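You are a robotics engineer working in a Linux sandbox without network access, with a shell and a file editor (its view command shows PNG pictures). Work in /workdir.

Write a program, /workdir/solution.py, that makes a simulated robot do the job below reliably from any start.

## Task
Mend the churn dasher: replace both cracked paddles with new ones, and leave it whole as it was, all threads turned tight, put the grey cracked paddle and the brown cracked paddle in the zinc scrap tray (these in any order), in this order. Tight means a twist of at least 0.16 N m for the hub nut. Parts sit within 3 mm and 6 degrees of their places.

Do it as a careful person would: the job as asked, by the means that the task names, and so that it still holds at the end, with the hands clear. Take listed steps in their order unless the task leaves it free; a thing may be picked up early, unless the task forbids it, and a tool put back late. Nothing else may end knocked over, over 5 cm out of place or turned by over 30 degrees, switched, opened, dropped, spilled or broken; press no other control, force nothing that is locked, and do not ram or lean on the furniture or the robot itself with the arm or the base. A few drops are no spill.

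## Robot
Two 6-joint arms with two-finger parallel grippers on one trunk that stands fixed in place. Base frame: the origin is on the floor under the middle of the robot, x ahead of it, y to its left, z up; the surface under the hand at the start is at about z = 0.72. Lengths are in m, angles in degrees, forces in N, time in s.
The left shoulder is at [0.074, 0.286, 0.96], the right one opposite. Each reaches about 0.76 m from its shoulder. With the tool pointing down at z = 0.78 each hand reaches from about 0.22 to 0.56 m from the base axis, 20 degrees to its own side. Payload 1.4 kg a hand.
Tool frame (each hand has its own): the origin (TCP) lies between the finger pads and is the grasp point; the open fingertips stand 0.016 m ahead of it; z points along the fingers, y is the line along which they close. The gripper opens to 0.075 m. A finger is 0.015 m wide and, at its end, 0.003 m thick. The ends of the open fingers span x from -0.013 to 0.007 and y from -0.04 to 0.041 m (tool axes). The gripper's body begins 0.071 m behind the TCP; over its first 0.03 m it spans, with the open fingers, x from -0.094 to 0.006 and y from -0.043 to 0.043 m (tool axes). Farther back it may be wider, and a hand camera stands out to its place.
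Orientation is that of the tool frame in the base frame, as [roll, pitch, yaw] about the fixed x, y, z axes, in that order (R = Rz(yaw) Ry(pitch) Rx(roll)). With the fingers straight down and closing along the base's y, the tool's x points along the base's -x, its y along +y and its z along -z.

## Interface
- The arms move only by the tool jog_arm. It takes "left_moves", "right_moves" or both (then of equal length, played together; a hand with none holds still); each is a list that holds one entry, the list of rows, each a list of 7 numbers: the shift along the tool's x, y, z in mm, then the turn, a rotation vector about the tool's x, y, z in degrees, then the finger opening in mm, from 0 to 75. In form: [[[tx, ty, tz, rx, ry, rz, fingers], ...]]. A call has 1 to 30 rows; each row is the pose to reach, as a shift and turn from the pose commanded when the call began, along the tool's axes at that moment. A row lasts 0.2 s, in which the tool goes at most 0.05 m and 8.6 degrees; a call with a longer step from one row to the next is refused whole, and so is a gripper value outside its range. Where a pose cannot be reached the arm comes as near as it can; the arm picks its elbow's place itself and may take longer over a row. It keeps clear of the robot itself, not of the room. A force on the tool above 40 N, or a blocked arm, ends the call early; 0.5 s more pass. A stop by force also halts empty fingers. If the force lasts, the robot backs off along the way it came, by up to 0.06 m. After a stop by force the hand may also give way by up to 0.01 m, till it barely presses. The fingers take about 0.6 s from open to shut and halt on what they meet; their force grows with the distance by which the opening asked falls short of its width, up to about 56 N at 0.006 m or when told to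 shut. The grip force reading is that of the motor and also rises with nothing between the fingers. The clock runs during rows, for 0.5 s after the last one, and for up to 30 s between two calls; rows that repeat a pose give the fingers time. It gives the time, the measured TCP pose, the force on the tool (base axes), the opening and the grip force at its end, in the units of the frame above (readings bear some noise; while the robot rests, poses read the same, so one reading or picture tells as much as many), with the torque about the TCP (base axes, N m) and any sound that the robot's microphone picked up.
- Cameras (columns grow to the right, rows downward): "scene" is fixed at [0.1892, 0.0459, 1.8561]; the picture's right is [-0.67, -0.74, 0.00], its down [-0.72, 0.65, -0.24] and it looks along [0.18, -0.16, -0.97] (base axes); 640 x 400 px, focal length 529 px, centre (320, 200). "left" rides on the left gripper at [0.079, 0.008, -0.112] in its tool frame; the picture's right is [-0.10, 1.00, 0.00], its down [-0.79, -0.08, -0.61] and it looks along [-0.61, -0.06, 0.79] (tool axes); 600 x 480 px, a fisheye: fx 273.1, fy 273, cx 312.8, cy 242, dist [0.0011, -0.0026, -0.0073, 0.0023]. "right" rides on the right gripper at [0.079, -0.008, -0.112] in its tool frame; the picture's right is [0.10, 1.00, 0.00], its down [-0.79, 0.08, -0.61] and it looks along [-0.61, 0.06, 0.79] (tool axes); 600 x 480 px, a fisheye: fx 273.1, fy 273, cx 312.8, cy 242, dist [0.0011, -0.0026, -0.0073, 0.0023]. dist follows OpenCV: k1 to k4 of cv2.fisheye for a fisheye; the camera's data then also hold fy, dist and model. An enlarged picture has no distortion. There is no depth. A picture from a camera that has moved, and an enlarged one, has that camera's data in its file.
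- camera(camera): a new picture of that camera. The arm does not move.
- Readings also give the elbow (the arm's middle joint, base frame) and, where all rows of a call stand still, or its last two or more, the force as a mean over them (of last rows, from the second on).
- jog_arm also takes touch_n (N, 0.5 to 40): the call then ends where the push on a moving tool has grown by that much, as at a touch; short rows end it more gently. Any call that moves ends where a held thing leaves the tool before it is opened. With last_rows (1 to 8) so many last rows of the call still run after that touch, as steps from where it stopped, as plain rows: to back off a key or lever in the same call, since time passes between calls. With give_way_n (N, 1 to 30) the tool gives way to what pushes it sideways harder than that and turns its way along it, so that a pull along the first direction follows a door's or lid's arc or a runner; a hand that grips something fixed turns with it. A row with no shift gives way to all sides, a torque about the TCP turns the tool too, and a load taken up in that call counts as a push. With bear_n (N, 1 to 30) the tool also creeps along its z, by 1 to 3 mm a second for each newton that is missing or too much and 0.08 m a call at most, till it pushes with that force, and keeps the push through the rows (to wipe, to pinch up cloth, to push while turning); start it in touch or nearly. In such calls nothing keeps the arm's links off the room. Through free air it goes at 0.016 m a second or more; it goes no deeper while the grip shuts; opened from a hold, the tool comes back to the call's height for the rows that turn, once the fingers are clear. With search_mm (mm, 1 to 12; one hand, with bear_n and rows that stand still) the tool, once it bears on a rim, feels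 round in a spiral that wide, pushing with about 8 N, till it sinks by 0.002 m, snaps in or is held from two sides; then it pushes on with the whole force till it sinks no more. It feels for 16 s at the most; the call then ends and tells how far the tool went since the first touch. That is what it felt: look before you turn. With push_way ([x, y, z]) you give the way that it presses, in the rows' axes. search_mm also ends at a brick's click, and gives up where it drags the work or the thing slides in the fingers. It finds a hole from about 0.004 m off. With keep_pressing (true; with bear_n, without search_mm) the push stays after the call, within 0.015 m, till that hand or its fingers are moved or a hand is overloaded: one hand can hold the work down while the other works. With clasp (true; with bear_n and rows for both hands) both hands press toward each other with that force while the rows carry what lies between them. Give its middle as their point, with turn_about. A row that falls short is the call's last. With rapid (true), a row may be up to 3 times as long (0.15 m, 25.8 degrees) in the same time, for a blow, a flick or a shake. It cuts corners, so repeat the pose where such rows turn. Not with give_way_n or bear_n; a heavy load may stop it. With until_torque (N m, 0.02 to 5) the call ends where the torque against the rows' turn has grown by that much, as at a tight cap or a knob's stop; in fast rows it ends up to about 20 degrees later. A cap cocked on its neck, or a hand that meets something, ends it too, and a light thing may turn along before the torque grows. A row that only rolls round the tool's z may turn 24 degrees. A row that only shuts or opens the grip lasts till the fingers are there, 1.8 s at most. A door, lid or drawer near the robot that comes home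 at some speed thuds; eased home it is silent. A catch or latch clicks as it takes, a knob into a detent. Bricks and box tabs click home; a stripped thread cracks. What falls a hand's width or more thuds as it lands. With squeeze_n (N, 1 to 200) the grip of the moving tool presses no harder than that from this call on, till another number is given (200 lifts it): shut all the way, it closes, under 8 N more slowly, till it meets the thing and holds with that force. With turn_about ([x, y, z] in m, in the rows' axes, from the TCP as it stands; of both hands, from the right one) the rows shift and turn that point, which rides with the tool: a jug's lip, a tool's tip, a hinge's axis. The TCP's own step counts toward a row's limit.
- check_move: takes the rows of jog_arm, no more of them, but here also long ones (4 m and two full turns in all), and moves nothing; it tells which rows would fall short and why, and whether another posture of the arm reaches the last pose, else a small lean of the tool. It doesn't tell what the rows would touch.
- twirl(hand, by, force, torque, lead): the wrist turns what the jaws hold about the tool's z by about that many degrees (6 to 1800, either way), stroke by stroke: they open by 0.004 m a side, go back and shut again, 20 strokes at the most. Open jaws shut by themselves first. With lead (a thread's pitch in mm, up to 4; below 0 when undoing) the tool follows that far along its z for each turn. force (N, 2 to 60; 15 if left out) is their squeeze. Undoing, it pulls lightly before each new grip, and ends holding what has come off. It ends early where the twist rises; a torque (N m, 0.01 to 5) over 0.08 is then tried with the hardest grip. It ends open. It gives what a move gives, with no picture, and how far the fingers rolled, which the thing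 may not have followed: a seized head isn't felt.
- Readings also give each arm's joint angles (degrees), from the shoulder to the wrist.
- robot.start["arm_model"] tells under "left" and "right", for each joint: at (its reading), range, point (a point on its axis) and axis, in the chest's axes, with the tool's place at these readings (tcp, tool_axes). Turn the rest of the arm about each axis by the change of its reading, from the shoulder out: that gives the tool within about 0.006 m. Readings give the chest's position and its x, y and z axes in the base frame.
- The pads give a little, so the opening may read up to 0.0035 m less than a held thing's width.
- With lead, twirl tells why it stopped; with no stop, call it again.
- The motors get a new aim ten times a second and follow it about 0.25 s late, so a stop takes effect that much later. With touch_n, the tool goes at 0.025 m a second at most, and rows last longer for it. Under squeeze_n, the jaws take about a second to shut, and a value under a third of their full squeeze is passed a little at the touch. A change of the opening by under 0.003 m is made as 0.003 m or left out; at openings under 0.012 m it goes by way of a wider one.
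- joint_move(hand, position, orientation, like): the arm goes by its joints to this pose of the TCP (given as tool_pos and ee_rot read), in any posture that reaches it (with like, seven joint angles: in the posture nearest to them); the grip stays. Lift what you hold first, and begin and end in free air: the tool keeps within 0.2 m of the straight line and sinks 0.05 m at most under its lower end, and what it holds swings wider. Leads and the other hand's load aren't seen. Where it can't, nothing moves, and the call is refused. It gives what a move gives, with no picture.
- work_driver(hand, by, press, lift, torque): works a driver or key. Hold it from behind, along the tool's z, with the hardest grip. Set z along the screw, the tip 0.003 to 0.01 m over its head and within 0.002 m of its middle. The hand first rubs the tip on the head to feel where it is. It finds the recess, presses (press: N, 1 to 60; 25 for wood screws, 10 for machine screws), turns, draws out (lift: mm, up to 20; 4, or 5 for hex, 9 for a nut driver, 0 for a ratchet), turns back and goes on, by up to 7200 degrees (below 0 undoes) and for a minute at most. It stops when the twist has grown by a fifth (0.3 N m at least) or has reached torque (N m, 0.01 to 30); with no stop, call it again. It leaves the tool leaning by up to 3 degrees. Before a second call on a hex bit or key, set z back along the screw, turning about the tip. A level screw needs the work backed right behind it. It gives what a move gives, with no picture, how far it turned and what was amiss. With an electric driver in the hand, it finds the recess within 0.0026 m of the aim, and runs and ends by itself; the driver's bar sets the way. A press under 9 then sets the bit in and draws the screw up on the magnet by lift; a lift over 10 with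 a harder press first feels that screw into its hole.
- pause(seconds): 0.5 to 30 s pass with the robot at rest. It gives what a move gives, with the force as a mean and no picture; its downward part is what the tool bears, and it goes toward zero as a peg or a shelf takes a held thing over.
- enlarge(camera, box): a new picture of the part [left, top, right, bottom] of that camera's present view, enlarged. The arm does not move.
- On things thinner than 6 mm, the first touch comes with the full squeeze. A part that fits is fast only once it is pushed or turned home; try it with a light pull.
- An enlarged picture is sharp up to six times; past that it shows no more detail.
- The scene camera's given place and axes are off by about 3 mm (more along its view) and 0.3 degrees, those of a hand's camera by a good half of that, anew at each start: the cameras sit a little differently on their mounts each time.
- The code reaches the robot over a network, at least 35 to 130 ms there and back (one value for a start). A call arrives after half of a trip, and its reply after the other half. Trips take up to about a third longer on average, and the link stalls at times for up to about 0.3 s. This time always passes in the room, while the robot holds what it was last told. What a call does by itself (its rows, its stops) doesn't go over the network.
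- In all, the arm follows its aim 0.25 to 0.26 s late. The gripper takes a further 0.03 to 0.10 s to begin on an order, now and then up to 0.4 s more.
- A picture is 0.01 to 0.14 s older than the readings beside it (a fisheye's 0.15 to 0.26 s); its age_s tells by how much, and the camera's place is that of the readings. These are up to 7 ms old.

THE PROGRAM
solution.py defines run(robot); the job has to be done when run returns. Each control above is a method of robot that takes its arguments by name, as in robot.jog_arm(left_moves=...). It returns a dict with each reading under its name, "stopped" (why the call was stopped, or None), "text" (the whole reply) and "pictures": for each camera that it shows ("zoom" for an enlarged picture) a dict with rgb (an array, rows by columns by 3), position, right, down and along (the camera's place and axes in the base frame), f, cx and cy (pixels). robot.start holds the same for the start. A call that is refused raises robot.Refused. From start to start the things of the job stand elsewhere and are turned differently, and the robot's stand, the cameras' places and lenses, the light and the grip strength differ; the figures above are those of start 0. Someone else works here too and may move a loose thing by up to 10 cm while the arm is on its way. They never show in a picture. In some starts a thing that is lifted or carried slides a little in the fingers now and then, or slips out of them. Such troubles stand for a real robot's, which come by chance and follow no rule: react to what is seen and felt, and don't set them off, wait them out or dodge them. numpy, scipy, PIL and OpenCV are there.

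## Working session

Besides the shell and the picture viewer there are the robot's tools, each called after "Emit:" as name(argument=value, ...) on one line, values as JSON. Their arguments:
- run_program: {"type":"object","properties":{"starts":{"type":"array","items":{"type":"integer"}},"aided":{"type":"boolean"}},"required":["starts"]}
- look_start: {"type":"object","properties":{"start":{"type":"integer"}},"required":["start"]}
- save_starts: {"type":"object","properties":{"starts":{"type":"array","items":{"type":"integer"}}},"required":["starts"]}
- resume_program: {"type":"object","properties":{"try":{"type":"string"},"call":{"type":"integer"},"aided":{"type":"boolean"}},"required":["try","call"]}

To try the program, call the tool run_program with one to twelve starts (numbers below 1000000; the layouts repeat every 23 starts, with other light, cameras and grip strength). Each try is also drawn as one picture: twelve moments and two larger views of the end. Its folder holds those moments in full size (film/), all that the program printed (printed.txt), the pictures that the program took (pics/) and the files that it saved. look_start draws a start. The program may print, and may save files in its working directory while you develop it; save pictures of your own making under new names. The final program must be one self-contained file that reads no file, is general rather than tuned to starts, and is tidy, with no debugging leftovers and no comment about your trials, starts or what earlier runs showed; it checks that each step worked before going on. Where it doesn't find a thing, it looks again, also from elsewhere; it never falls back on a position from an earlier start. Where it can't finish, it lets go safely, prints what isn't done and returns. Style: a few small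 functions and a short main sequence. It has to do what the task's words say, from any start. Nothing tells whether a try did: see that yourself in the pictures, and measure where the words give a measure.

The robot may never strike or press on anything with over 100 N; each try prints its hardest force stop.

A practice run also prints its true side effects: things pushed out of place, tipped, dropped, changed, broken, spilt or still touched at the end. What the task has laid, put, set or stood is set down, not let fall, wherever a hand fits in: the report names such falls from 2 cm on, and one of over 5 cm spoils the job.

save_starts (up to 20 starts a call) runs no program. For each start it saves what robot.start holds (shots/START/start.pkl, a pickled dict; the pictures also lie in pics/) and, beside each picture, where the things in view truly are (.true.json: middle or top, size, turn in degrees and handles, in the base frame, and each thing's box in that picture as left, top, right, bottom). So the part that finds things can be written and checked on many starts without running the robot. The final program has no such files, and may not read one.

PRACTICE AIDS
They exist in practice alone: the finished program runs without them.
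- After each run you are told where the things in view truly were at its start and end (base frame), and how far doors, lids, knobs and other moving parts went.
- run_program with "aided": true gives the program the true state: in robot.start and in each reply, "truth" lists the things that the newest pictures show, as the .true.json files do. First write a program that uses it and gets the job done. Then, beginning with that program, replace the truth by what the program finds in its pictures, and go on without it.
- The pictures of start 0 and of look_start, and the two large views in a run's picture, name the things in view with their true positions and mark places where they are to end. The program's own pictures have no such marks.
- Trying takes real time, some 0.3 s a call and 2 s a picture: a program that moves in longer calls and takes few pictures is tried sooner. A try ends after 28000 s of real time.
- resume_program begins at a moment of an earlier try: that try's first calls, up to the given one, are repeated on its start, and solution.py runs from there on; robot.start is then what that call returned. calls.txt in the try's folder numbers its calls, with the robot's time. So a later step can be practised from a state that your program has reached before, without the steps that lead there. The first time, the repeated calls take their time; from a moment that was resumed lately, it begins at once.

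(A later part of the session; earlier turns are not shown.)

```bash
cd /workdir; cat dev/p3_arm.py
```

```text
# ---------------------------------------------------------------- arms

UPPER_ARM, FOREARM, WRIST, TOOL = 0.264, 0.2522, 0.0741, np.array([0.044, 0.0, 0.166])
LIMITS = np.array([(-140, 140), (-88, 118), (14, 161), (-74, 102), (-88, 88), (-118, 118)])
# balls (x, y, z, radius) that stand for a finger, and for the rest of the hand
FINGER_BALLS = np.array([(x, thickness / 2, z, thickness / 2) for z, back, thickness in [
    (0.004, -0.008, 0.004), (-0.014, -0.02, 0.007), (-0.034, -0.04, 0.014), (-0.058, -0.075, 0.02)]
    for x in (0.005 - thickness / 2, back)])
HAND_BALLS = np.array(
    [(x, y, -0.076, 0.006) for x in (-0.09, -0.044, 0.002) for y in (-0.04, 0.04)]
    + [(-0.044, 0, -0.12, 0.055), (-0.044, 0, -0.175, 0.05), (-0.044, 0, -0.24, 0.055),
       (0.035, 0, -0.13, 0.018), (0.082, 0, -0.12, 0.03)])
FINGER = solid([(0.007, -0.0005, 0.017), (-0.003, -0.0005, 0.017), (0.007, 0.004, 0.017),
                (0.008, -0.0005, -0.07), (0.008, 0.02, -0.06), (-0.08, 0, -0.07), (-0.08, 0.012, -0.07)])
PLAY = spread(0.0007, 0.2)
BACK = shift(z=-0.05)
Sight = namedtuple("Sight", "anchor joints seen covariance")


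def hand_balls(opening):
    finger = FINGER_BALLS + (0, opening / 2000, 0, 0)
    return np.r_[finger, finger * (1, -1, 1, 1), HAND_BALLS]


class Dropped(Trouble):
    """What a hand held has left it."""


class Arm:
    """One arm. Its poses and joint angles are true ones: readings corrected by the calibration."""

    def __init__(self, robot, side, state):
        self.robot, self.side, self.state = robot, side, state
        self.sign = 1 if side == "left" else -1
        self.shoulder = np.array([0.06, 0.3 * self.sign, 0.96])
        self.lens = robot.start["pictures"][side]
        self.given_mount = inv(self.read()) @ picture_pose(self.lens)
        self.offsets, self.mount, self.sights = np.zeros(6), self.given_mount, []
        self.home = hand_pose((0.24, 0.5 * self.sign, 0.98), 180 + 30 * self.sign, 0)
        self.command, self.lag, self.opening, self.holds = self.read(), np.zeros(6), 75, None

    def reading(self, name):
        return np.array(self.state[f"{self.side}_{name}"], float)

    def read(self):
        pose = shift(*self.reading("tool_pos"))
        pose[:3, :3] = Rotation.from_euler("xyz", self.reading("ee_rot"), degrees=True).as_matrix()
        return pose

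    @property
    def joints(self):
        return self.inverse(self.read()) + self.offsets

    @property
    def pose(self):
        return self.forward(self.joints)

    def forward(self, joints):
        yaw, shoulder, elbow, wrist, side, roll = np.moveaxis(joints, -1, 0)
        return (shift(*self.shoulder) @ turn("z", yaw) @ shift(0.02) @ turn("y", shoulder)
                @ shift(z=UPPER_ARM) @ turn("y", elbow) @ shift(z=FOREARM) @ turn("y", wrist)
                @ shift(z=WRIST) @ turn("x", side) @ turn("z", roll) @ shift(*TOOL))

    def inverse(self, pose):
        x, y, z = np.moveaxis(pose[..., :3, 3] - pose[..., :3, :3] @ TOOL - self.shoulder, -1, 0)
        yaw = np.arctan2(y, x)
        axes = turn("z", -np.degrees(yaw)) @ pose
        pitch = np.arctan2(axes[..., 0, 2], axes[..., 2, 2]) % (2 * np.pi)
        out, up = np.hypot(x, y) - 0.02 - WRIST * np.sin(pitch), z - WRIST * np.cos(pitch)
        cos = (out ** 2 + up ** 2 - UPPER_ARM ** 2 - FOREARM ** 2) / (2 * UPPER_ARM * FOREARM)
        elbow = np.arccos(cos.clip(-1, 1))
        shoulder = np.arctan2(out, up) - np.arctan2(FOREARM * np.sin(elbow), UPPER_ARM + FOREARM * cos)
        return np.degrees(np.stack([
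            yaw, shoulder, elbow, pitch - shoulder - elbow, -np.arcsin(axes[..., 1, 2].clip(-1, 1)),
            np.arctan2(axes[..., 1, 0], axes[..., 1, 1])], -1))

    def margin(self, pose):
        """How far the joints stay from their limits; below 0 the pose is out of reach."""
        low, high = LIMITS[:, 0] + self.offsets.clip(0), LIMITS[:, 1] + self.offsets.clip(None, 0)
        joints = self.inverse(pose)
        return np.minimum(joints - low, high - joints).min(-1)

    def jacobian(self, joints):
        """The tool's motion in its own frame for each joint's turn, in radians."""
        return to_vector(inv(self.forward(joints)) @ self.forward(joints + np.degrees(1e-4) * np.eye(6))).T / 1e-4

    def calibrate(self, anchor, seen, covariance):
        """Refits the joints' offsets and the camera's mount to all sights of things on the table."""
        self.sights.append(Sight(anchor, self.joints - self.offsets, seen, covariance))
        anchors = list(dict.fromkeys(id(sight.anchor) for sight in self.sights))
        deviations = np.r_[np.radians([1, 1.5, 1.5, 3, 3, 4]), [0.0015] * 3, np.radians([0.25] * 3),
                           [0.05, 0.05, 0.3] * len(anchors)]
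        tip = np.zeros((3, len(deviations)))
        tip[:, :6] = self.jacobian(self.sights[0].joints)[:3] / 0.003
        stiffness, values = np.diag(deviations ** -2.0) + tip.T @ tip, np.zeros(len(deviations))
        for _ in range(3):
            information, pull = stiffness.copy(), -stiffness @ values
            for sight in self.sights:
                joints = sight.joints + np.degrees(values[:6])
                in_tool = self.given_mount @ to_pose(values[6:12]) @ sight.seen
                first = 12 + 3 * anchors.index(id(sight.anchor))
                x, y, yaw = values[first:first + 3]
                slopes = np.zeros((6, len(values)))
                slopes[:, :6] = adjoint(inv(in_tool)) @ self.jacobian(joints)
                slopes[:, 6:12] = adjoint(inv(sight.seen))
                slopes[[0, 1, 5], range(first, first + 3)] = -1
                gap = inv(self.forward(joints) @ in_tool) @ sight.anchor @ to_pose((x, y, 0, 0, 0, yaw))
                weighted = slopes.T @ inv(sight.covariance + seen_from(inv(in_tool), PLAY))
                information, pull = information + weighted @ slopes, pull + weighted @ to_vector(gap)
            values = values + solve(information, pull)
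        self.offsets, self.mount = np.degrees(values[:6]), self.given_mount @ to_pose(values[6:12])

    def view(self, points, cover):
        """An enlarged picture from the hand's camera that shows these points."""
        pose = self.pose @ self.mount
        rays = moved(inv(pose), points)
        off_axis = norm(rays[:, :2], axis=1)[:, None] + 1e-9
        angles = np.arctan2(off_axis, rays[:, 2:]).clip(0, 0.8)
        pixels = rays[:, :2] / off_axis * angles * self.lens["f"] + (self.lens["cx"], self.lens["cy"])
        picture = enlarged(self.robot, self.side, pixels)
        finger = put(shift(y=self.reading("opening") / 2), FINGER)
        fingers = join(finger, put(np.diag([1.0, -1, 1, 1]), finger))
        return View(picture, pose, join(put(self.pose, fingers), *cover))

    def play(self, aims, opening=None, **options):
        """Commands these poses, a row each; tells why the call stopped early, if it did."""
        if opening is not None:
            self.opening = opening
        for first in range(0, len(aims), 30):
            steps = to_vector(inv(self.command) @ aims[first:first + 30]) * np.repeat([1e3, 180 / np.pi], 3)
            rows = [step + [self.opening] for step in steps.tolist()]
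            self.state.update(self.robot.jog_arm(**{f"{self.side}_moves": [rows]}, **options))
            stopped = self.state["stopped"]
            self.command = self.read() if stopped else aims[first + len(rows) - 1]
            if self.holds and self.reading("opening") < self.holds - 0.004:
                self.holds = None
                raise Dropped(f"a part slipped out of the {self.side} hand")
            if stopped:
                return stopped
        return None

    def follow(self, joints, opening=None, **options):
        """Runs through these joint angles, a row each."""
        return self.play(self.forward(joints - self.offsets + self.lag), opening, **options)

    def push(self, pose, speed=0.06, **options):
        """Aims straight at a pose, whatever the hand bears against."""
        if self.margin(pose) < -2:
            raise Trouble(f"the {self.side} arm cannot reach {pose[:3, 3].round(3)}")
        goal = self.forward(self.inverse(pose) - self.offsets + self.lag)
        distance, angle = apart(self.command, goal)
        count = int(max(distance / (0.2 * speed), angle / 6)) + 1
        step = to_vector(inv(self.command) @ goal) / count
        return self.play(np.array([self.command @ to_pose(step * (k + 1)) for k in range(count)]), **options)

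    def move(self, pose, speed=0.06, within=0.002, tries=3):
        """Goes straight to a pose and makes up for the joints' lag."""
        for _ in range(tries):
            self.lag = self.inverse(self.command) - self.inverse(self.read())
            if self.push(pose, speed):
                raise Trouble(f"the {self.side} hand met something")
            if alike(self.pose, pose, within, 1000 * within):
                return

    def sweep(self, path, opening=None):
        """Runs along a finely sampled path of joint angles, easing in and out."""
        self.lag = np.zeros(6)
        poses = self.forward(path)
        distances, angles = apart(poses[:-1], poses[1:])
        rows = np.maximum(np.maximum(distances / 0.04, angles / 13), abs(np.diff(path, axis=0)).max(1) / 15)
        along = np.r_[0, np.cumsum(rows + 1e-6)]
        parts = np.linspace(0, 1, int(1.3 * along[-1]) + 3)[1:]
        parts = (parts - 0.3 * np.sin(2 * np.pi * parts) / (2 * np.pi)) * along[-1]
        joints = np.transpose([np.interp(parts, along, column) for column in path.T])
        if self.follow(joints, opening, rapid=True):
            raise Trouble(f"the {self.side} arm was stopped: {self.state['stopped']}")

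    def back_off(self):
        """Draws the hand back along its fingers or, where that is out of reach, upward."""
        ways = [self.pose @ BACK, *shift(z=[0.04, 0.03, 0.02]) @ self.pose]
        self.push(next((way for way in ways if self.margin(way) > 0), ways[-1]), 0.1)

    def feel_round(self):
        """Presses down lightly and feels round in a spiral until what it holds sinks in."""
        self.play(self.command[None], bear_n=6, search_mm=5, push_way=(-self.pose[2, :3]).tolist())
        self.command, self.lag = self.read(), np.zeros(6)

    def fingers(self, opening):
        """Sets the fingers and gives the opening that they reach."""
        self.holds = None
        self.play(self.command[None], opening)
        return self.reading("opening")

    def go_home(self):
        angles = Rotation.from_matrix(self.home[:3, :3]).as_euler("xyz", degrees=True)
        self.state.update(self.robot.joint_move(
            hand=self.side, position=self.home[:3, 3].tolist(), orientation=angles.tolist()))
        self.command = self.read() if self.state["stopped"] else self.home
```

```bash
cd /workdir; cat dev/p4_job.py
```

```text
# ---------------------------------------------------------------- the bench

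SURE = 0.33


class Thing:
    """Something of a kind. Its place is relative to its base: another thing, a hand or None."""

    def __init__(self, name, kind, place=None, base=None):
        self.name, self.kind, self.place, self.base = name, kind, place, base
        self.anchor, self.grasp, self.lost = None, None, place is None

    @property
    def pose(self):
        return self.base.pose @ self.place if self.base else self.place

    def attach(self, base, pose):
        self.base, self.place, self.lost = base, inv(base.pose) @ pose if base else pose, False

    def balls(self, pose=np.eye(4), scale=1):
        """Points on its first box, as balls without a radius."""
        middle, half = self.kind.boxes[0]
        steps = np.linspace(-scale, scale, 5)
        points = np.array(list(product(steps, (-scale, scale), steps))) * half
        return np.c_[moved(pose @ middle, points), np.zeros(len(points))]


def level(kind, pose):
    """The nearest pose in which a thing of this kind rests on the table."""
    stance = kind.stances[np.argmax(kind.stances[:, 2, :3] @ pose[2, :3])]
    axes = pose @ inv(stance)
    return shift(*pose[:2, 3], TABLE) @ turn("z", np.degrees(np.arctan2(axes[1, 0], axes[0, 0]))) @ stance


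def upright(pose, shifts, degrees):
    """The covariance of a pose that is unsure by this much along and about the base's axes."""
    return seen_from(inv(pose) @ shift(*pose[:3, 3]), spread(shifts, degrees))


def extent(shape, pose, reach):
    """Points that span a shape and the table around it."""
    around = grid((-reach, reach), (-reach, reach), 0) @ pose
    return moved(around, shape.marks[::5, 0]).reshape(-1, 3)


def best(fits):
    return max(fits, key=lambda fit: fit.score)


class Bench:
    """What stands on the table, and how to see it and to move among it."""

    def __init__(self, robot):
        self.robot, state = robot, dict(robot.start)
        self.arms = [Arm(robot, side, state) for side in ("right", "left")]
        self.hub, self.rest = Thing("dasher", HUB), Thing("paddle rest", REST)
        self.tray, self.nut = Thing("scrap tray", TRAY), Thing("hub nut", NUT, NUT_SEAT, self.hub)
        self.fitted = [Thing("paddle", PADDLE, slot, self.hub) for slot in HUB_SLOTS]
        self.new = [Thing("new paddle", PADDLE, slot, self.rest) for slot in REST_SLOTS]
        self.things = [self.hub, self.tray, self.rest, self.nut, *self.fitted, *self.new]
        self.cracked, self.slots = [], []

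    def parts(self, base):
        return [thing for thing in self.things if thing.base is base and not thing.lost]

    def others(self, *skip):
        return [thing for thing in self.things if thing not in skip and thing.base not in skip
                and not thing.lost and not getattr(thing.base, "lost", False)]

    def shape(self, thing):
        return join(thing.kind.shape, *[put(part.place, part.kind.shape) for part in self.parts(thing)])

    def cover(self, thing):
        return [put(other.pose, blank(other.kind.shape)) for other in self.others(thing)]

    def clearance(self, poses, balls, obstacles, table=True):
        """How far these balls stay from the obstacles and the robot's stand, for each pose."""
        points = moved(poses, balls[:, :3]).astype(np.float32)
        gaps = np.minimum(points[..., 2] - TABLE if table else 1, points[..., 0] - 0.13)
        for thing in obstacles:
            for pose, half in thing.kind.boxes:
                local = abs(moved(inv(thing.pose @ pose).astype(np.float32), points))
                outside = np.maximum(local[..., 0] - half[0], local[..., 1] - half[1])
                gaps = np.minimum(gaps, np.maximum(outside, local[..., 2] - half[2]))
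        return (gaps - balls[:, 3]).min(-1)

    def balls(self, arm, opening):
        return np.concatenate([hand_balls(opening)] + [part.balls(part.place) for part in self.parts(arm)])

    def withdraw(self, arms):
        for arm in arms:
            if not alike(arm.pose, arm.home, 0.04, 20):
                self.swing(arm, arm.home)

    def swing(self, arm, pose, opening=None):
        """Takes a hand to a pose on the lowest arc that keeps clear."""
        balls = self.balls(arm, max(opening or 0, 1000 * arm.reading("opening")))
        start, goal = arm.inverse(arm.command) + arm.offsets, arm.inverse(pose)
        parts = np.linspace(0, 1, 60)[:, None]
        lifts = np.arange(0, 45, 4)[:, None, None] * np.eye(6)[1]
        paths = start + (goal - start) * parts ** 2 * (3 - 2 * parts) - lifts * (1 - (2 * parts - 1) ** 4)
        gaps = self.clearance(arm.forward(paths), balls, self.others(arm))
        costs = ((1 - gaps / 0.035).clip(0) ** 3).sum(1) + 0.1 * np.arange(len(paths))
        arm.sweep(paths[costs.argmin()], opening)

    def travel(self, arm, pose, opening=None):
        """Takes a hand to a pose, with the other arm out of the way."""
        if arm.margin(pose) < 0:
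            raise Trouble(f"the {arm.side} arm cannot reach {pose[:3, 3].round(3)}")
        self.withdraw(other for other in self.arms if other is not arm)
        self.swing(arm, pose, opening)

    def overlook(self, arm, point, side=0):
        """Brings a hand's camera over a point, turned by `side` from the arm's own direction."""
        x, y = arm.shoulder[:2] - point[:2]
        for back, lean in product((0, 0.05, 0.1, 0.2), (15, 25, 35, 50, 0)):
            pose = hand_pose(point, np.degrees(np.arctan2(y, x)) + side, lean) @ shift(z=-back)
            if arm.margin(pose) > 7 and self.clearance(pose, self.balls(arm, 75), self.others(arm)) > 0.025:
                return self.travel(arm, pose, None if arm.holds else 75)
        raise Trouble(f"the {arm.side} hand cannot get a view of {point.round(3)}")

    def look(self, arm, thing, reach=0.02, turns=(-8, 0, 8)):
        """Finds a thing near where it is thought to be; gives the view, or None if it is not there."""
        shape, pose, middle = self.shape(thing), thing.pose, shift(*thing.pose[:3, 3])
        view = arm.view(extent(shape, pose, reach), self.cover(thing))
        prior = seen_from(inv(pose) @ arm.pose, spread(0.0015, 0.7) if arm.sights else spread(0.004, 3.5))
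        prior += upright(pose, (0.004, 0.004, 0.0005), (0.5, 0.5, 4))
        starts = [pose] + view.search(shape, middle @ turn("z", turns) @ inv(middle) @ pose, reach, 4)
        fit = best(view.fit(shape, start, prior) for start in starts)
        if fit.score < SURE:
            return None
        seen = inv(view.pose) @ fit.pose
        if thing in (self.hub, self.rest) and fit.score > SURE + 0.1:
            if thing.anchor is None or len(arm.sights) > 2 and not alike(pose, fit.pose, 0.01, 5):
                thing.anchor = level(thing.kind, fit.pose)
            arm.calibrate(thing.anchor, seen, fit.covariance)
        view.pose = arm.pose @ arm.mount
        if thing.base is not self.hub:
            thing.attach(thing.base, view.pose @ seen)
        return view

    def gauge(self, arm, part, seat):
        """Measures how far a part stands above its seat on the hub."""
        shape, pose, heights = part.kind.shape, self.hub.pose @ seat, (0, 0.004, 0.008, 0.013, 0.02)
        view = arm.view(np.r_[extent(shape, pose, 0), extent(shape, shift(z=0.02) @ pose, 0)], self.cover(part))
        fit = best(view.fit(shape, start, spread((0.0007, 0.0007, 0.003), 1), (12, 8, 6, 4, 3, 2, 2, 1.5))
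                   for start in pose @ shift(z=heights))
        if fit.score < 0.25:
            part.lost = True
            raise Trouble(f"the {part.name} is not on the dasher")
        height = (inv(pose) @ fit.pose)[2, 3]
        part.base, part.place = self.hub, shift(z=max(height, 0)) @ seat
        return height

    def inspect(self, arm, part):
        """Measures how a held part lies between the fingers."""
        shape, hand = part.kind.shape, arm.pose
        view = arm.view(extent(shape, part.pose, 0), [])
        prior = seen_from(inv(part.place), spread((0.003, 0.0007, 0.003), (1, 4, 1)))
        slides = [shift(z=-drop) @ hand @ turn("y", angle) @ part.place
                  for drop in (0, 0.005, 0.01) for angle in (0, -7, 7)]
        fits = [view.fit(shape, pose, prior, (16, 12, 8, 6, 4, 3, 2, 2, 1.5, 1.5)) for pose in slides]
        fit = best(fits) if best(fits).score > fits[0].score + 0.01 else fits[0]
        if fit.score > 0.2:
            part.attach(arm, fit.pose)

    def from_above(self, points, cover):
        """An enlarged picture from the scene camera that shows these points."""
        lens = self.robot.start["pictures"]["scene"]
        rays = moved(inv(picture_pose(lens)), points)
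        picture = enlarged(self.robot, "scene", rays[:, :2] / rays[:, 2:] * lens["f"] + (lens["cx"], lens["cy"]))
        return View(picture, picture_pose(picture), join(FINGER, *cover))

    def outlooks(self, thing):
        """Ever more ways to view the table, with the places in each where a lost thing may be."""
        if not thing.kind.grasps:
            self.withdraw(self.arms)
            yield self.from_above, np.arange(0.25, 0.75, 0.11), np.arange(-0.55, 0.6, 0.11)
        last = thing.pose[:2, 3] if thing.place is not None else np.array([0.45, 0.0])
        spots = sorted(product((0.32, 0.52), (-0.4, -0.2, 0, 0.2, 0.4)), key=lambda spot: norm(spot - last))
        for (x, y), side in [(last, 0), (last, 50), (last, -50)] + [(spot, 0) for spot in spots]:
            arm = self.arms[int(y > 0)]
            self.overlook(arm, np.array([x, y, TABLE + 0.2]), side)
            yield arm.view, *np.add.outer((x, y), np.linspace(-0.16, 0.16, 5))

    def find(self, thing):
        """Searches the table for a thing, and checks the likeliest places in enlarged pictures."""
        kind, shape = thing.kind, self.shape(thing)
        yaws = np.arange(0, 360 / (1 + sum(kind.twins[1:, 2, 2] > 0)), 10)

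        def settle(view, starts):
            fits = [view.fit(shape, start, upright(start, (0.01, 0.01, 0.003), (1.5, 1.5, 8))) for start in starts]
            gaps = [self.clearance(fit.pose, thing.balls(scale=0.7), self.others(thing), False) for fit in fits]
            return sorted((fit for fit, gap in zip(fits, gaps) if gap > -0.004), key=lambda fit: -fit.score)

        for camera, xs, ys in self.outlooks(thing):
            places = shift(z=TABLE) @ grid(xs, ys, yaws, kind.stances)
            wide = camera(places[:, :3, 3], self.cover(thing))
            for guess in settle(wide, wide.search(shape, places, 0.55 * (xs[1] - xs[0]), 8))[:3]:
                close = camera(extent(shape, guess.pose, 0.02), self.cover(thing))
                turned = shift(z=TABLE) @ grid(*guess.pose[:2, 3], yaws, kind.stances)
                fits = settle(close, [guess.pose] + close.search(shape, turned, 0.025, 4))
                if fits and fits[0].score > SURE + 0.1:
                    thing.anchor = None
                    return thing.attach(None, level(kind, fits[0].pose))
        raise Trouble(f"the {thing.name} is nowhere to be seen")
```

```bash
cd /workdir; cat dev/p5_do.py; cat dev/rec.py
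```

```text
# ---------------------------------------------------------------- planning grasps

Leg = namedtuple("Leg", "arm grasp twin goals worth last")


def rise(bench, part, base):
    """How far a part has to be raised to come free of a base."""
    return 0.11 if base is bench.hub and part.kind is PADDLE else 0.05 if base else 0.03


def ease(bench, arm, part, grasp, poses, lift):
    """How comfortably a hand can take or leave a part at these poses: 0 not at all, 1 fully."""
    hands = poses @ grasp.pose
    result = (arm.margin(hands) - 7) / 15
    for way in (lambda hand: shift(z=lift) @ hand, lambda hand: hand @ BACK):
        some = result > 0
        result[some] = np.minimum(result[some], (arm.margin(way(hands[some])) - 5) / 10)
    balls, obstacles = hand_balls(grasp.opening), bench.others(part)
    for way, enough in ((np.eye(4), 0.008), (BACK, 0.02)):
        some = result > 0
        result[some] = np.minimum(result[some], bench.clearance(hands[some] @ way, balls, obstacles) / enough)
    return result.clip(0, 1) * (1 - grasp.cost)


def free_spots(bench, part, aside):
    """Poses on the table with room around them, and how good each is."""
    spots = shift(z=TABLE) @ grid(np.arange(0.27, 0.6, 0.035), np.arange(-0.455, 0.46, 0.035),
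                                  np.arange(0, 360, 30), part.kind.stances)
    room = bench.clearance(spots, part.balls()[::2], bench.others(part), table=False)
    worth = ((room - 0.025) / 0.05).clip(0, 1)
    if aside:
        worth *= (0.3 + 2.5 * abs(spots[:, 1, 3])).clip(0, 1)
    return spots[worth > 0], worth[worth > 0]


def plan(bench, part, base, goals, worth, aside=False):
    """The first leg of the way to one of the goals that takes the fewest grasps."""
    holds = list(product(bench.arms, part.kind.grasps))
    if part.base in bench.arms:
        firsts = [(part.base, part.grasp._replace(pose=inv(part.place)), np.eye(4), 1)]
    else:
        twins, lift = part.kind.twins, rise(bench, part, part.base)
        eases = [ease(bench, arm, part, grasp, part.pose @ twins, lift) for arm, grasp in holds]
        firsts = [(*hold, twins[each.argmax()], each.max()) for hold, each in zip(holds, eases) if each.any()]
    lift = rise(bench, part, base)
    for depth in range(4):
        values = [first * (ease(bench, arm, part, grasp, goals, lift) * worth).max(initial=0)
                  for arm, grasp, _, first in firsts]
        if max(values, default=0) > 0 and (depth or not aside):
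            return Leg(*firsts[np.argmax(values)][:3], goals, worth, depth == 0)
        onward = [(ease(bench, arm, part, grasp, goals, lift) * worth).max(initial=0) for arm, grasp in holds]
        goals, worth = free_spots(bench, part, aside)
        lift = rise(bench, part, None)
        worth = worth * np.max([value * ease(bench, arm, part, grasp, goals, lift)
                                for (arm, grasp), value in zip(holds, onward) if value > 0] or [0], axis=0)
        goals, worth = goals[worth > 0], worth[worth > 0]
    raise Trouble(f"no hand can move the {part.name} to its place")


def choose(bench, part, leg, base):
    """The goal that suits the way the part is held best, a near one before a far one."""
    grasp = leg.grasp._replace(pose=inv(part.place))
    values = ease(bench, leg.arm, part, grasp, leg.goals, rise(bench, part, base)) * leg.worth
    distances, angles = apart(part.pose, leg.goals)
    if values.max() <= 0:
        raise Trouble(f"the {part.name} is held the wrong way")
    return leg.goals[np.argmax(values / (1 + distances + angles / 900))]


# ---------------------------------------------------------------- moving parts

def confirm(bench, arm, thing):
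    """Looks at a thing and at what carries it; whichever is not there counts as lost."""
    if thing.base and thing.base is not bench.tray:
        confirm(bench, arm, thing.base)
    if not bench.look(arm, thing, 0.005 if thing.base in (bench.hub, bench.rest) else 0.02):
        thing.lost = thing is not bench.hub
        raise Trouble(f"the {thing.name} is not where it was")


def take(arm, part, pose, grasp):
    """Notes that a part is held: the fingers have centred it, but it may lie off within their plane."""
    slip = to_vector(inv(arm.pose) @ pose @ grasp.pose) * (1, 0, 1, 0, 1, 0)
    part.attach(arm, arm.pose @ to_pose(slip) @ inv(grasp.pose))
    part.grasp, arm.holds = grasp, arm.reading("opening")


def release(arm, part, base):
    part.attach(base, part.pose)
    arm.fingers(part.grasp.opening)
    arm.back_off()


def pick(bench, part, leg):
    arm, grasp, base, before = leg.arm, leg.grasp, part.base, part.pose
    bench.travel(arm, before @ leg.twin @ grasp.pose @ BACK, grasp.opening)
    confirm(bench, arm, part)
    if not alike(before, part.pose, 0.012, 12):
        raise Trouble(f"the {part.name} has been moved")
    pose = part.pose @ leg.twin
    arm.move(pose @ grasp.pose @ shift(z=-0.025), tries=1)
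    arm.move(pose @ grasp.pose)
    if abs(arm.fingers(0) - grasp.width) > 0.005:
        arm.fingers(grasp.opening)
        arm.back_off()
        raise Trouble(f"the fingers missed the {part.name}")
    take(arm, part, pose, grasp)
    if arm.push(shift(z=rise(bench, part, base)) @ arm.pose):
        release(arm, part, base)
        raise Trouble(f"the {part.name} does not come free")
    bench.inspect(arm, part)


def set_down(bench, part, leg, base):
    """Puts a held part on the table or into the tray."""
    arm, goal = leg.arm, choose(bench, part, leg, base)
    bench.travel(arm, shift(z=rise(bench, part, base)) @ goal @ inv(part.place))
    bench.inspect(arm, part)
    if base:
        place = inv(base.pose) @ goal
        confirm(bench, arm, base)
        goal = level(base.kind, base.pose) @ place
    arm.move(shift(z=0.025 if base else 0.008) @ goal @ inv(part.place), tries=1)
    arm.move(shift(z=-0.001) @ goal @ inv(part.place), 0.03, 0.0025)
    release(arm, part, base)
    confirm(bench, arm, part)


def mate(bench, part, leg):
    """Lowers a held part into its slot or onto the stud; tells whether it has gone home."""
    arm, hub = leg.arm, bench.hub
    seat = inv(hub.pose) @ choose(bench, part, leg, hub)
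    mouth, home = (0.0903, 0) if part.kind is PADDLE else (STUD_TOP - HUB_TOP, THREAD)

    def hand(height):
        return hub.pose @ shift(z=height) @ seat @ inv(part.place)

    def height():
        return (inv(hub.pose) @ part.pose)[2, 3] - seat[2, 3]

    bench.travel(arm, hand(mouth + 0.022))
    confirm(bench, arm, hub)
    for _ in range(3):
        arm.move(hand(mouth + 0.012), tries=1)
        bench.inspect(arm, part)
        arm.move(hand(mouth + 0.004), 0.03, 0.001)
        arm.push(hand(mouth - 0.014), 0.03)
        if height() > mouth - 0.004:
            arm.feel_round()
        if height() < mouth - 0.004:
            break
    else:
        arm.move(hand(mouth + 0.022), tries=1)
        raise Trouble(f"the {part.name} does not go in")
    for extra in (0.003, 0.01, 0.02):
        if height() > home + 0.002:
            arm.push(hand(home - extra))
    release(arm, part, hub)
    part.place = shift(z=home) @ seat
    confirm(bench, arm, hub)
    return bench.gauge(arm, part, seat) < home + 0.002


def advance(bench, part, base, goals, worth=1, aside=False):
    """Moves a part one grasp nearer to its goals; tells whether it has arrived, or stands aside."""
    leg = plan(bench, part, base, goals, worth, aside)
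    if part.base not in bench.arms:
        pick(bench, part, leg)
    if leg.last and base is bench.hub:
        return mate(bench, part, leg)
    set_down(bench, part, leg, base if leg.last else None)
    return leg.last or aside


# ---------------------------------------------------------------- the nut

def stroke_path(bench):
    """The arm, grasp and poses for the longest anticlockwise stroke on the nut, and what it gains."""
    seat = bench.hub.pose @ NUT_SEAT
    for half, arm, lean in product(range(105, 25, -5), bench.arms, (18, 24, 12, 30)):
        x, y, _ = moved(inv(seat), arm.shoulder[None])[0]
        yaws = np.degrees(np.arctan2(y, x)) + np.linspace(-half, half, int(np.ceil(half / 11.7)) + 1)
        hands = seat @ turn("z", yaws) @ nut_grasp(lean)
        if arm.margin(shift(z=[[0], [0.02]]) @ hands).min() > 4:
            return arm, NUT.grasps[1]._replace(pose=nut_grasp(lean)), hands, half / 180 * NUT_PITCH
    raise Trouble("no hand can turn the nut")


def reach_nut(bench, arm, hands):
    """Brings the open fingers around the nut in the middle of a stroke; gives the nut's height."""
    middle = hands[len(hands) // 2]
    bench.travel(arm, middle @ shift(z=-0.045), 60)
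    confirm(bench, arm, bench.hub)
    height = bench.gauge(arm, bench.nut, NUT_SEAT)
    arm.move(shift(z=height + 0.002) @ middle, tries=1)
    return height


def stroke(arm, hands, height, lift, **options):
    """Turns the open hand back to the first pose, grips the nut there and turns it through the others."""
    joints = arm.inverse(shift(z=height) @ hands)
    here = abs(joints[:, 5] - arm.joints[5]).argmin()
    arm.follow(joints[here::-1], 60, rapid=True)
    if apart(arm.pose, shift(z=height) @ hands[0])[0] > 0.004:
        arm.move(shift(z=height) @ hands[0], tries=1)
    start = arm.pose[2, 3]
    aims = arm.inverse(shift(z=height + lift * np.linspace(0, 2, len(hands)).clip(0, 1)) @ hands)
    aims = arm.forward(aims - arm.offsets)
    aims[0] = arm.command
    stopped = arm.play(aims, 27, rapid=True, **options)
    if abs(arm.reading("opening") - 0.0305) > 0.002:
        arm.fingers(75)
        arm.back_off()
        raise Trouble("the fingers lost the nut")
    return arm.pose[2, 3] - start, stopped


def unscrew(bench):
    """Undoes the nut and lifts it off the stud."""
    arm, grasp, hands, gain = stroke_path(bench)
    height = reach_nut(bench, arm, hands)
    for _ in range(int(1.6 * THREAD / gain)):
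        risen, _ = stroke(arm, hands, height, 0.014 if height + 2 * gain > THREAD else 0.003)
        if risen > 0.006:
            arm.fingers(0)
            take(arm, bench.nut, arm.pose @ inv(grasp.pose), grasp)
            arm.push(shift(z=0.035) @ hands[-1])
            return bench.inspect(arm, bench.nut)
        height = min(THREAD, height + gain)
    raise Trouble("the nut does not come off")


def tighten(bench):
    """Runs the nut down and tightens it, reading the twist against that of the free-running nut."""
    arm, _, hands, gain = stroke_path(bench)
    hands, twists = hands[::-1], []
    height = reach_nut(bench, arm, hands)
    while height > -0.0015 and not stroke(arm, hands, max(height, 0), -0.005, until_torque=0.25)[1]:
        height -= gain
        twists.append(arm.reading("ft_torque")[2])
    arm.fingers(60)
    arm.back_off()
    if reach_nut(bench, arm, hands) > 0.0012:
        return False
    arm.move(hands[len(hands) // 2])
    arm.fingers(0)
    pose, axis, wanted = arm.pose, shift(*bench.hub.pose[:2, 3]), np.median(twists or [0.15]) + 0.36
    for angle in range(8, 70, 4):
        if arm.reading("ft_torque")[2] < wanted:
            arm.push(axis @ turn("z", -angle) @ inv(axis) @ pose)
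    tight = arm.reading("ft_torque")[2] >= wanted
    arm.fingers(60)
    arm.back_off()
    return tight


# ---------------------------------------------------------------- the steps

def study(bench, thing, sides):
    """Looks at the dasher or the rest from several sides, which calibrates the arm beside it."""
    arm, views = bench.arms[int(thing.pose[1, 3] > 0)], []
    top = moved(thing.pose, bench.shape(thing).marks[:, 0])[:, 2].max()
    for side in sides:
        bench.overlook(arm, np.r_[thing.pose[:2, 3], top + 0.05], side)
        view = bench.look(arm, thing, 0.03, (-8, -4, 0, 4, 8))
        if not view:
            thing.lost = True
            raise Trouble(f"the {thing.name} is not where it was")
        views.append((view, thing.pose))
    return views


def top_colour(view, pose):
    """The colour of a paddle's top edge, on a log scale."""
    points = shift(np.linspace(-0.012, 0.028, 21), 0, 0.045)[:, :3, 3]
    x, y = view.pixels(moved(inv(view.pose) @ pose, points)).round().astype(int).clip(0, view.size - 1).T
    return np.median(view.image[y, x], axis=0)


def pick_out_cracked(bench):
    """The grey paddle is the bluest of the four, the brown one the darkest and reddest."""
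    red, green, blue = np.mean([[top_colour(view, hub @ paddle.place) for paddle in bench.fitted]
                                for view, hub in study(bench, bench.hub, (-55, 0, 55))], axis=0).T
    grey = np.argmax(blue - red)
    brown = next(k for k in np.argsort(green + 5 * (green - red)) if k != grey)
    bench.cracked, bench.slots = [bench.fitted[grey], bench.fitted[brown]], HUB_SLOTS[[grey, brown]]
    bench.fitted[grey].name, bench.fitted[brown].name = "grey paddle", "brown paddle"
    return True


def nut_goals(bench):
    return bench.hub.pose @ NUT_SEAT @ NUT.twins


def tray_goals(bench, paddle):
    """Poses for a paddle flat in the tray: best on the floor toward an end, else on the other paddle."""
    places = TRAY_FLOOR @ grid(np.linspace(-0.05, 0.05, 11), np.linspace(-0.024, 0.024, 7),
                               np.arange(0, 360, 15), PADDLE.stances[1:])
    goals, there = bench.tray.pose @ places, [part for part in bench.parts(bench.tray) if part is not paddle]
    walls = ((0.093, 0.068) - abs(moved(places, paddle.balls()[:, :3])[..., :2]).max(1)).min(1)
    beside = bench.clearance(goals, paddle.balls(), there, table=False) > 0.005
    worth = ((walls - 0.004) / 0.008).clip(0, 1) * np.where(beside, 0.4 + abs(places[:, 0, 3]) / 0.08, 0.1)
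    return (shift(z=0.013 * ~beside) @ goals)[worth > 0], worth[worth > 0]


def take_off_nut(bench):
    if bench.nut.base is bench.hub:
        unscrew(bench)
    return not bench.nut.base or advance(bench, bench.nut, bench.hub, nut_goals(bench), aside=True)


def take_out(bench, k):
    paddle = bench.cracked[k]
    return not paddle.base or advance(bench, paddle, bench.tray, *tray_goals(bench, paddle), aside=True)


def fit_new(bench, k):
    if bench.new[k].base is bench.rest and bench.rest.anchor is None:
        study(bench, bench.rest, (-45, 45))
    return advance(bench, bench.new[k], bench.hub, bench.hub.pose @ bench.slots[k:k + 1])


def screw_on_nut(bench):
    on_stud = bench.nut.base is bench.hub and bench.nut.place[2, 3] < HUB_TOP + THREAD + 0.002
    return (on_stud or advance(bench, bench.nut, bench.hub, nut_goals(bench))) and tighten(bench)


def lies_in_tray(bench, paddle):
    place = inv(bench.tray.pose) @ paddle.pose
    return paddle.base not in bench.arms and (abs(place[:3, 3]) < (0.07, 0.045, 0.032)).all()


def scrap(bench, k):
    paddle = bench.cracked[k]
    if not lies_in_tray(bench, paddle):
        advance(bench, paddle, bench.tray, *tray_goals(bench, paddle))
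    return lies_in_tray(bench, paddle)


def persist(bench, step, *args):
    """Repeats a step until it reports that it is done, finding again whatever gets lost."""
    reason = "its check keeps failing"
    for _ in range(9):
        try:
            for thing in bench.things:
                if thing.base in bench.arms and not thing.base.holds:
                    thing.attach(None, thing.pose)
                    thing.lost = True
                if thing.lost:
                    bench.find(thing)
            if step(bench, *args):
                return
        except (Trouble, bench.robot.Refused) as trouble:
            reason = trouble
    raise Trouble(reason)


def clear_away(bench):
    """Sets down whatever is still held and takes the hands out of the way."""
    for part in [part for arm in bench.arms if arm.holds for part in bench.parts(arm)]:
        set_down(bench, part, Leg(part.base, part.grasp, None, *free_spots(bench, part, False), False), None)
    bench.withdraw(bench.arms)
    return True


STEPS = [
    ("find the cracked paddles", pick_out_cracked),
    ("take off the hub nut", take_off_nut),
    ("take out the grey paddle", take_out, 0),
    ("take out the brown paddle", take_out, 1),
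    ("fit the first new paddle", fit_new, 0),
    ("fit the second new paddle", fit_new, 1),
    ("tighten the hub nut", screw_on_nut),
    ("put the brown paddle in the tray", scrap, 1),
    ("put the grey paddle in the tray", scrap, 0),
]


def run(robot):
    bench, steps = Bench(robot), list(STEPS)
    try:
        for arm in bench.arms:
            arm.go_home()
        while steps:
            persist(bench, *steps[0][1:])
            steps.pop(0)
        print("The dasher is mended and the cracked paddles lie in the tray.")
    except (Trouble, robot.Refused) as trouble:
        print(f"Stopped, as {trouble}. Not done:", "; ".join(step[0] for step in steps))
    try:
        clear_away(bench)
    except (Trouble, robot.Refused) as trouble:
        print(f"The hands may not be clear, as {trouble}.")


import pickle as _pk, traceback as _tb
MAX_TROUBLES, MAX_TIME, STOP_AT = 3, 520, None
class _Abort(Exception): pass
def _strip(r):
    r = dict(r)
    if r.get('pictures'): r['pictures'] = {n: dict(p, rgb=p['rgb'].shape) for n, p in r['pictures'].items()}
    return r
class _Rec:
    def __init__(s, robot):
        s._r, s.start, s.Refused, s.log, s.t, s.troubles = robot, robot.start, robot.Refused, [('start', {}, _strip(robot.start))], 0, 0
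    def __getattr__(s, name):
        def call(**k):
            if s.t > MAX_TIME or s.troubles > MAX_TROUBLES or (STOP_AT and len(s.log) > STOP_AT): raise _Abort()
            try: r = getattr(s._r, name)(**k)
            except s.Refused as e:
                s.log.append((name, k, str(e))); print('REFUSED', str(e)[:200]); s.troubles += 1; raise
            s.log.append((name, k, _strip(r))); s.t = r.get('time_s', s.t)
            return r
        return call
_run = run
def run(robot):
    rec = _Rec(robot)
    def note(self, *a):
        Exception.__init__(self, *a); rec.troubles += 1; print('!', len(rec.log), round(rec.t), *a)
    Trouble.__init__ = note
    try: _run(rec)
    except _Abort: print('aborted')
    except Exception: print(_tb.format_exc()[-600:])
    print('calls', len(rec.log), 't', rec.t)
    _pk.dump(rec.log, open('rec.pkl', 'wb'))
```

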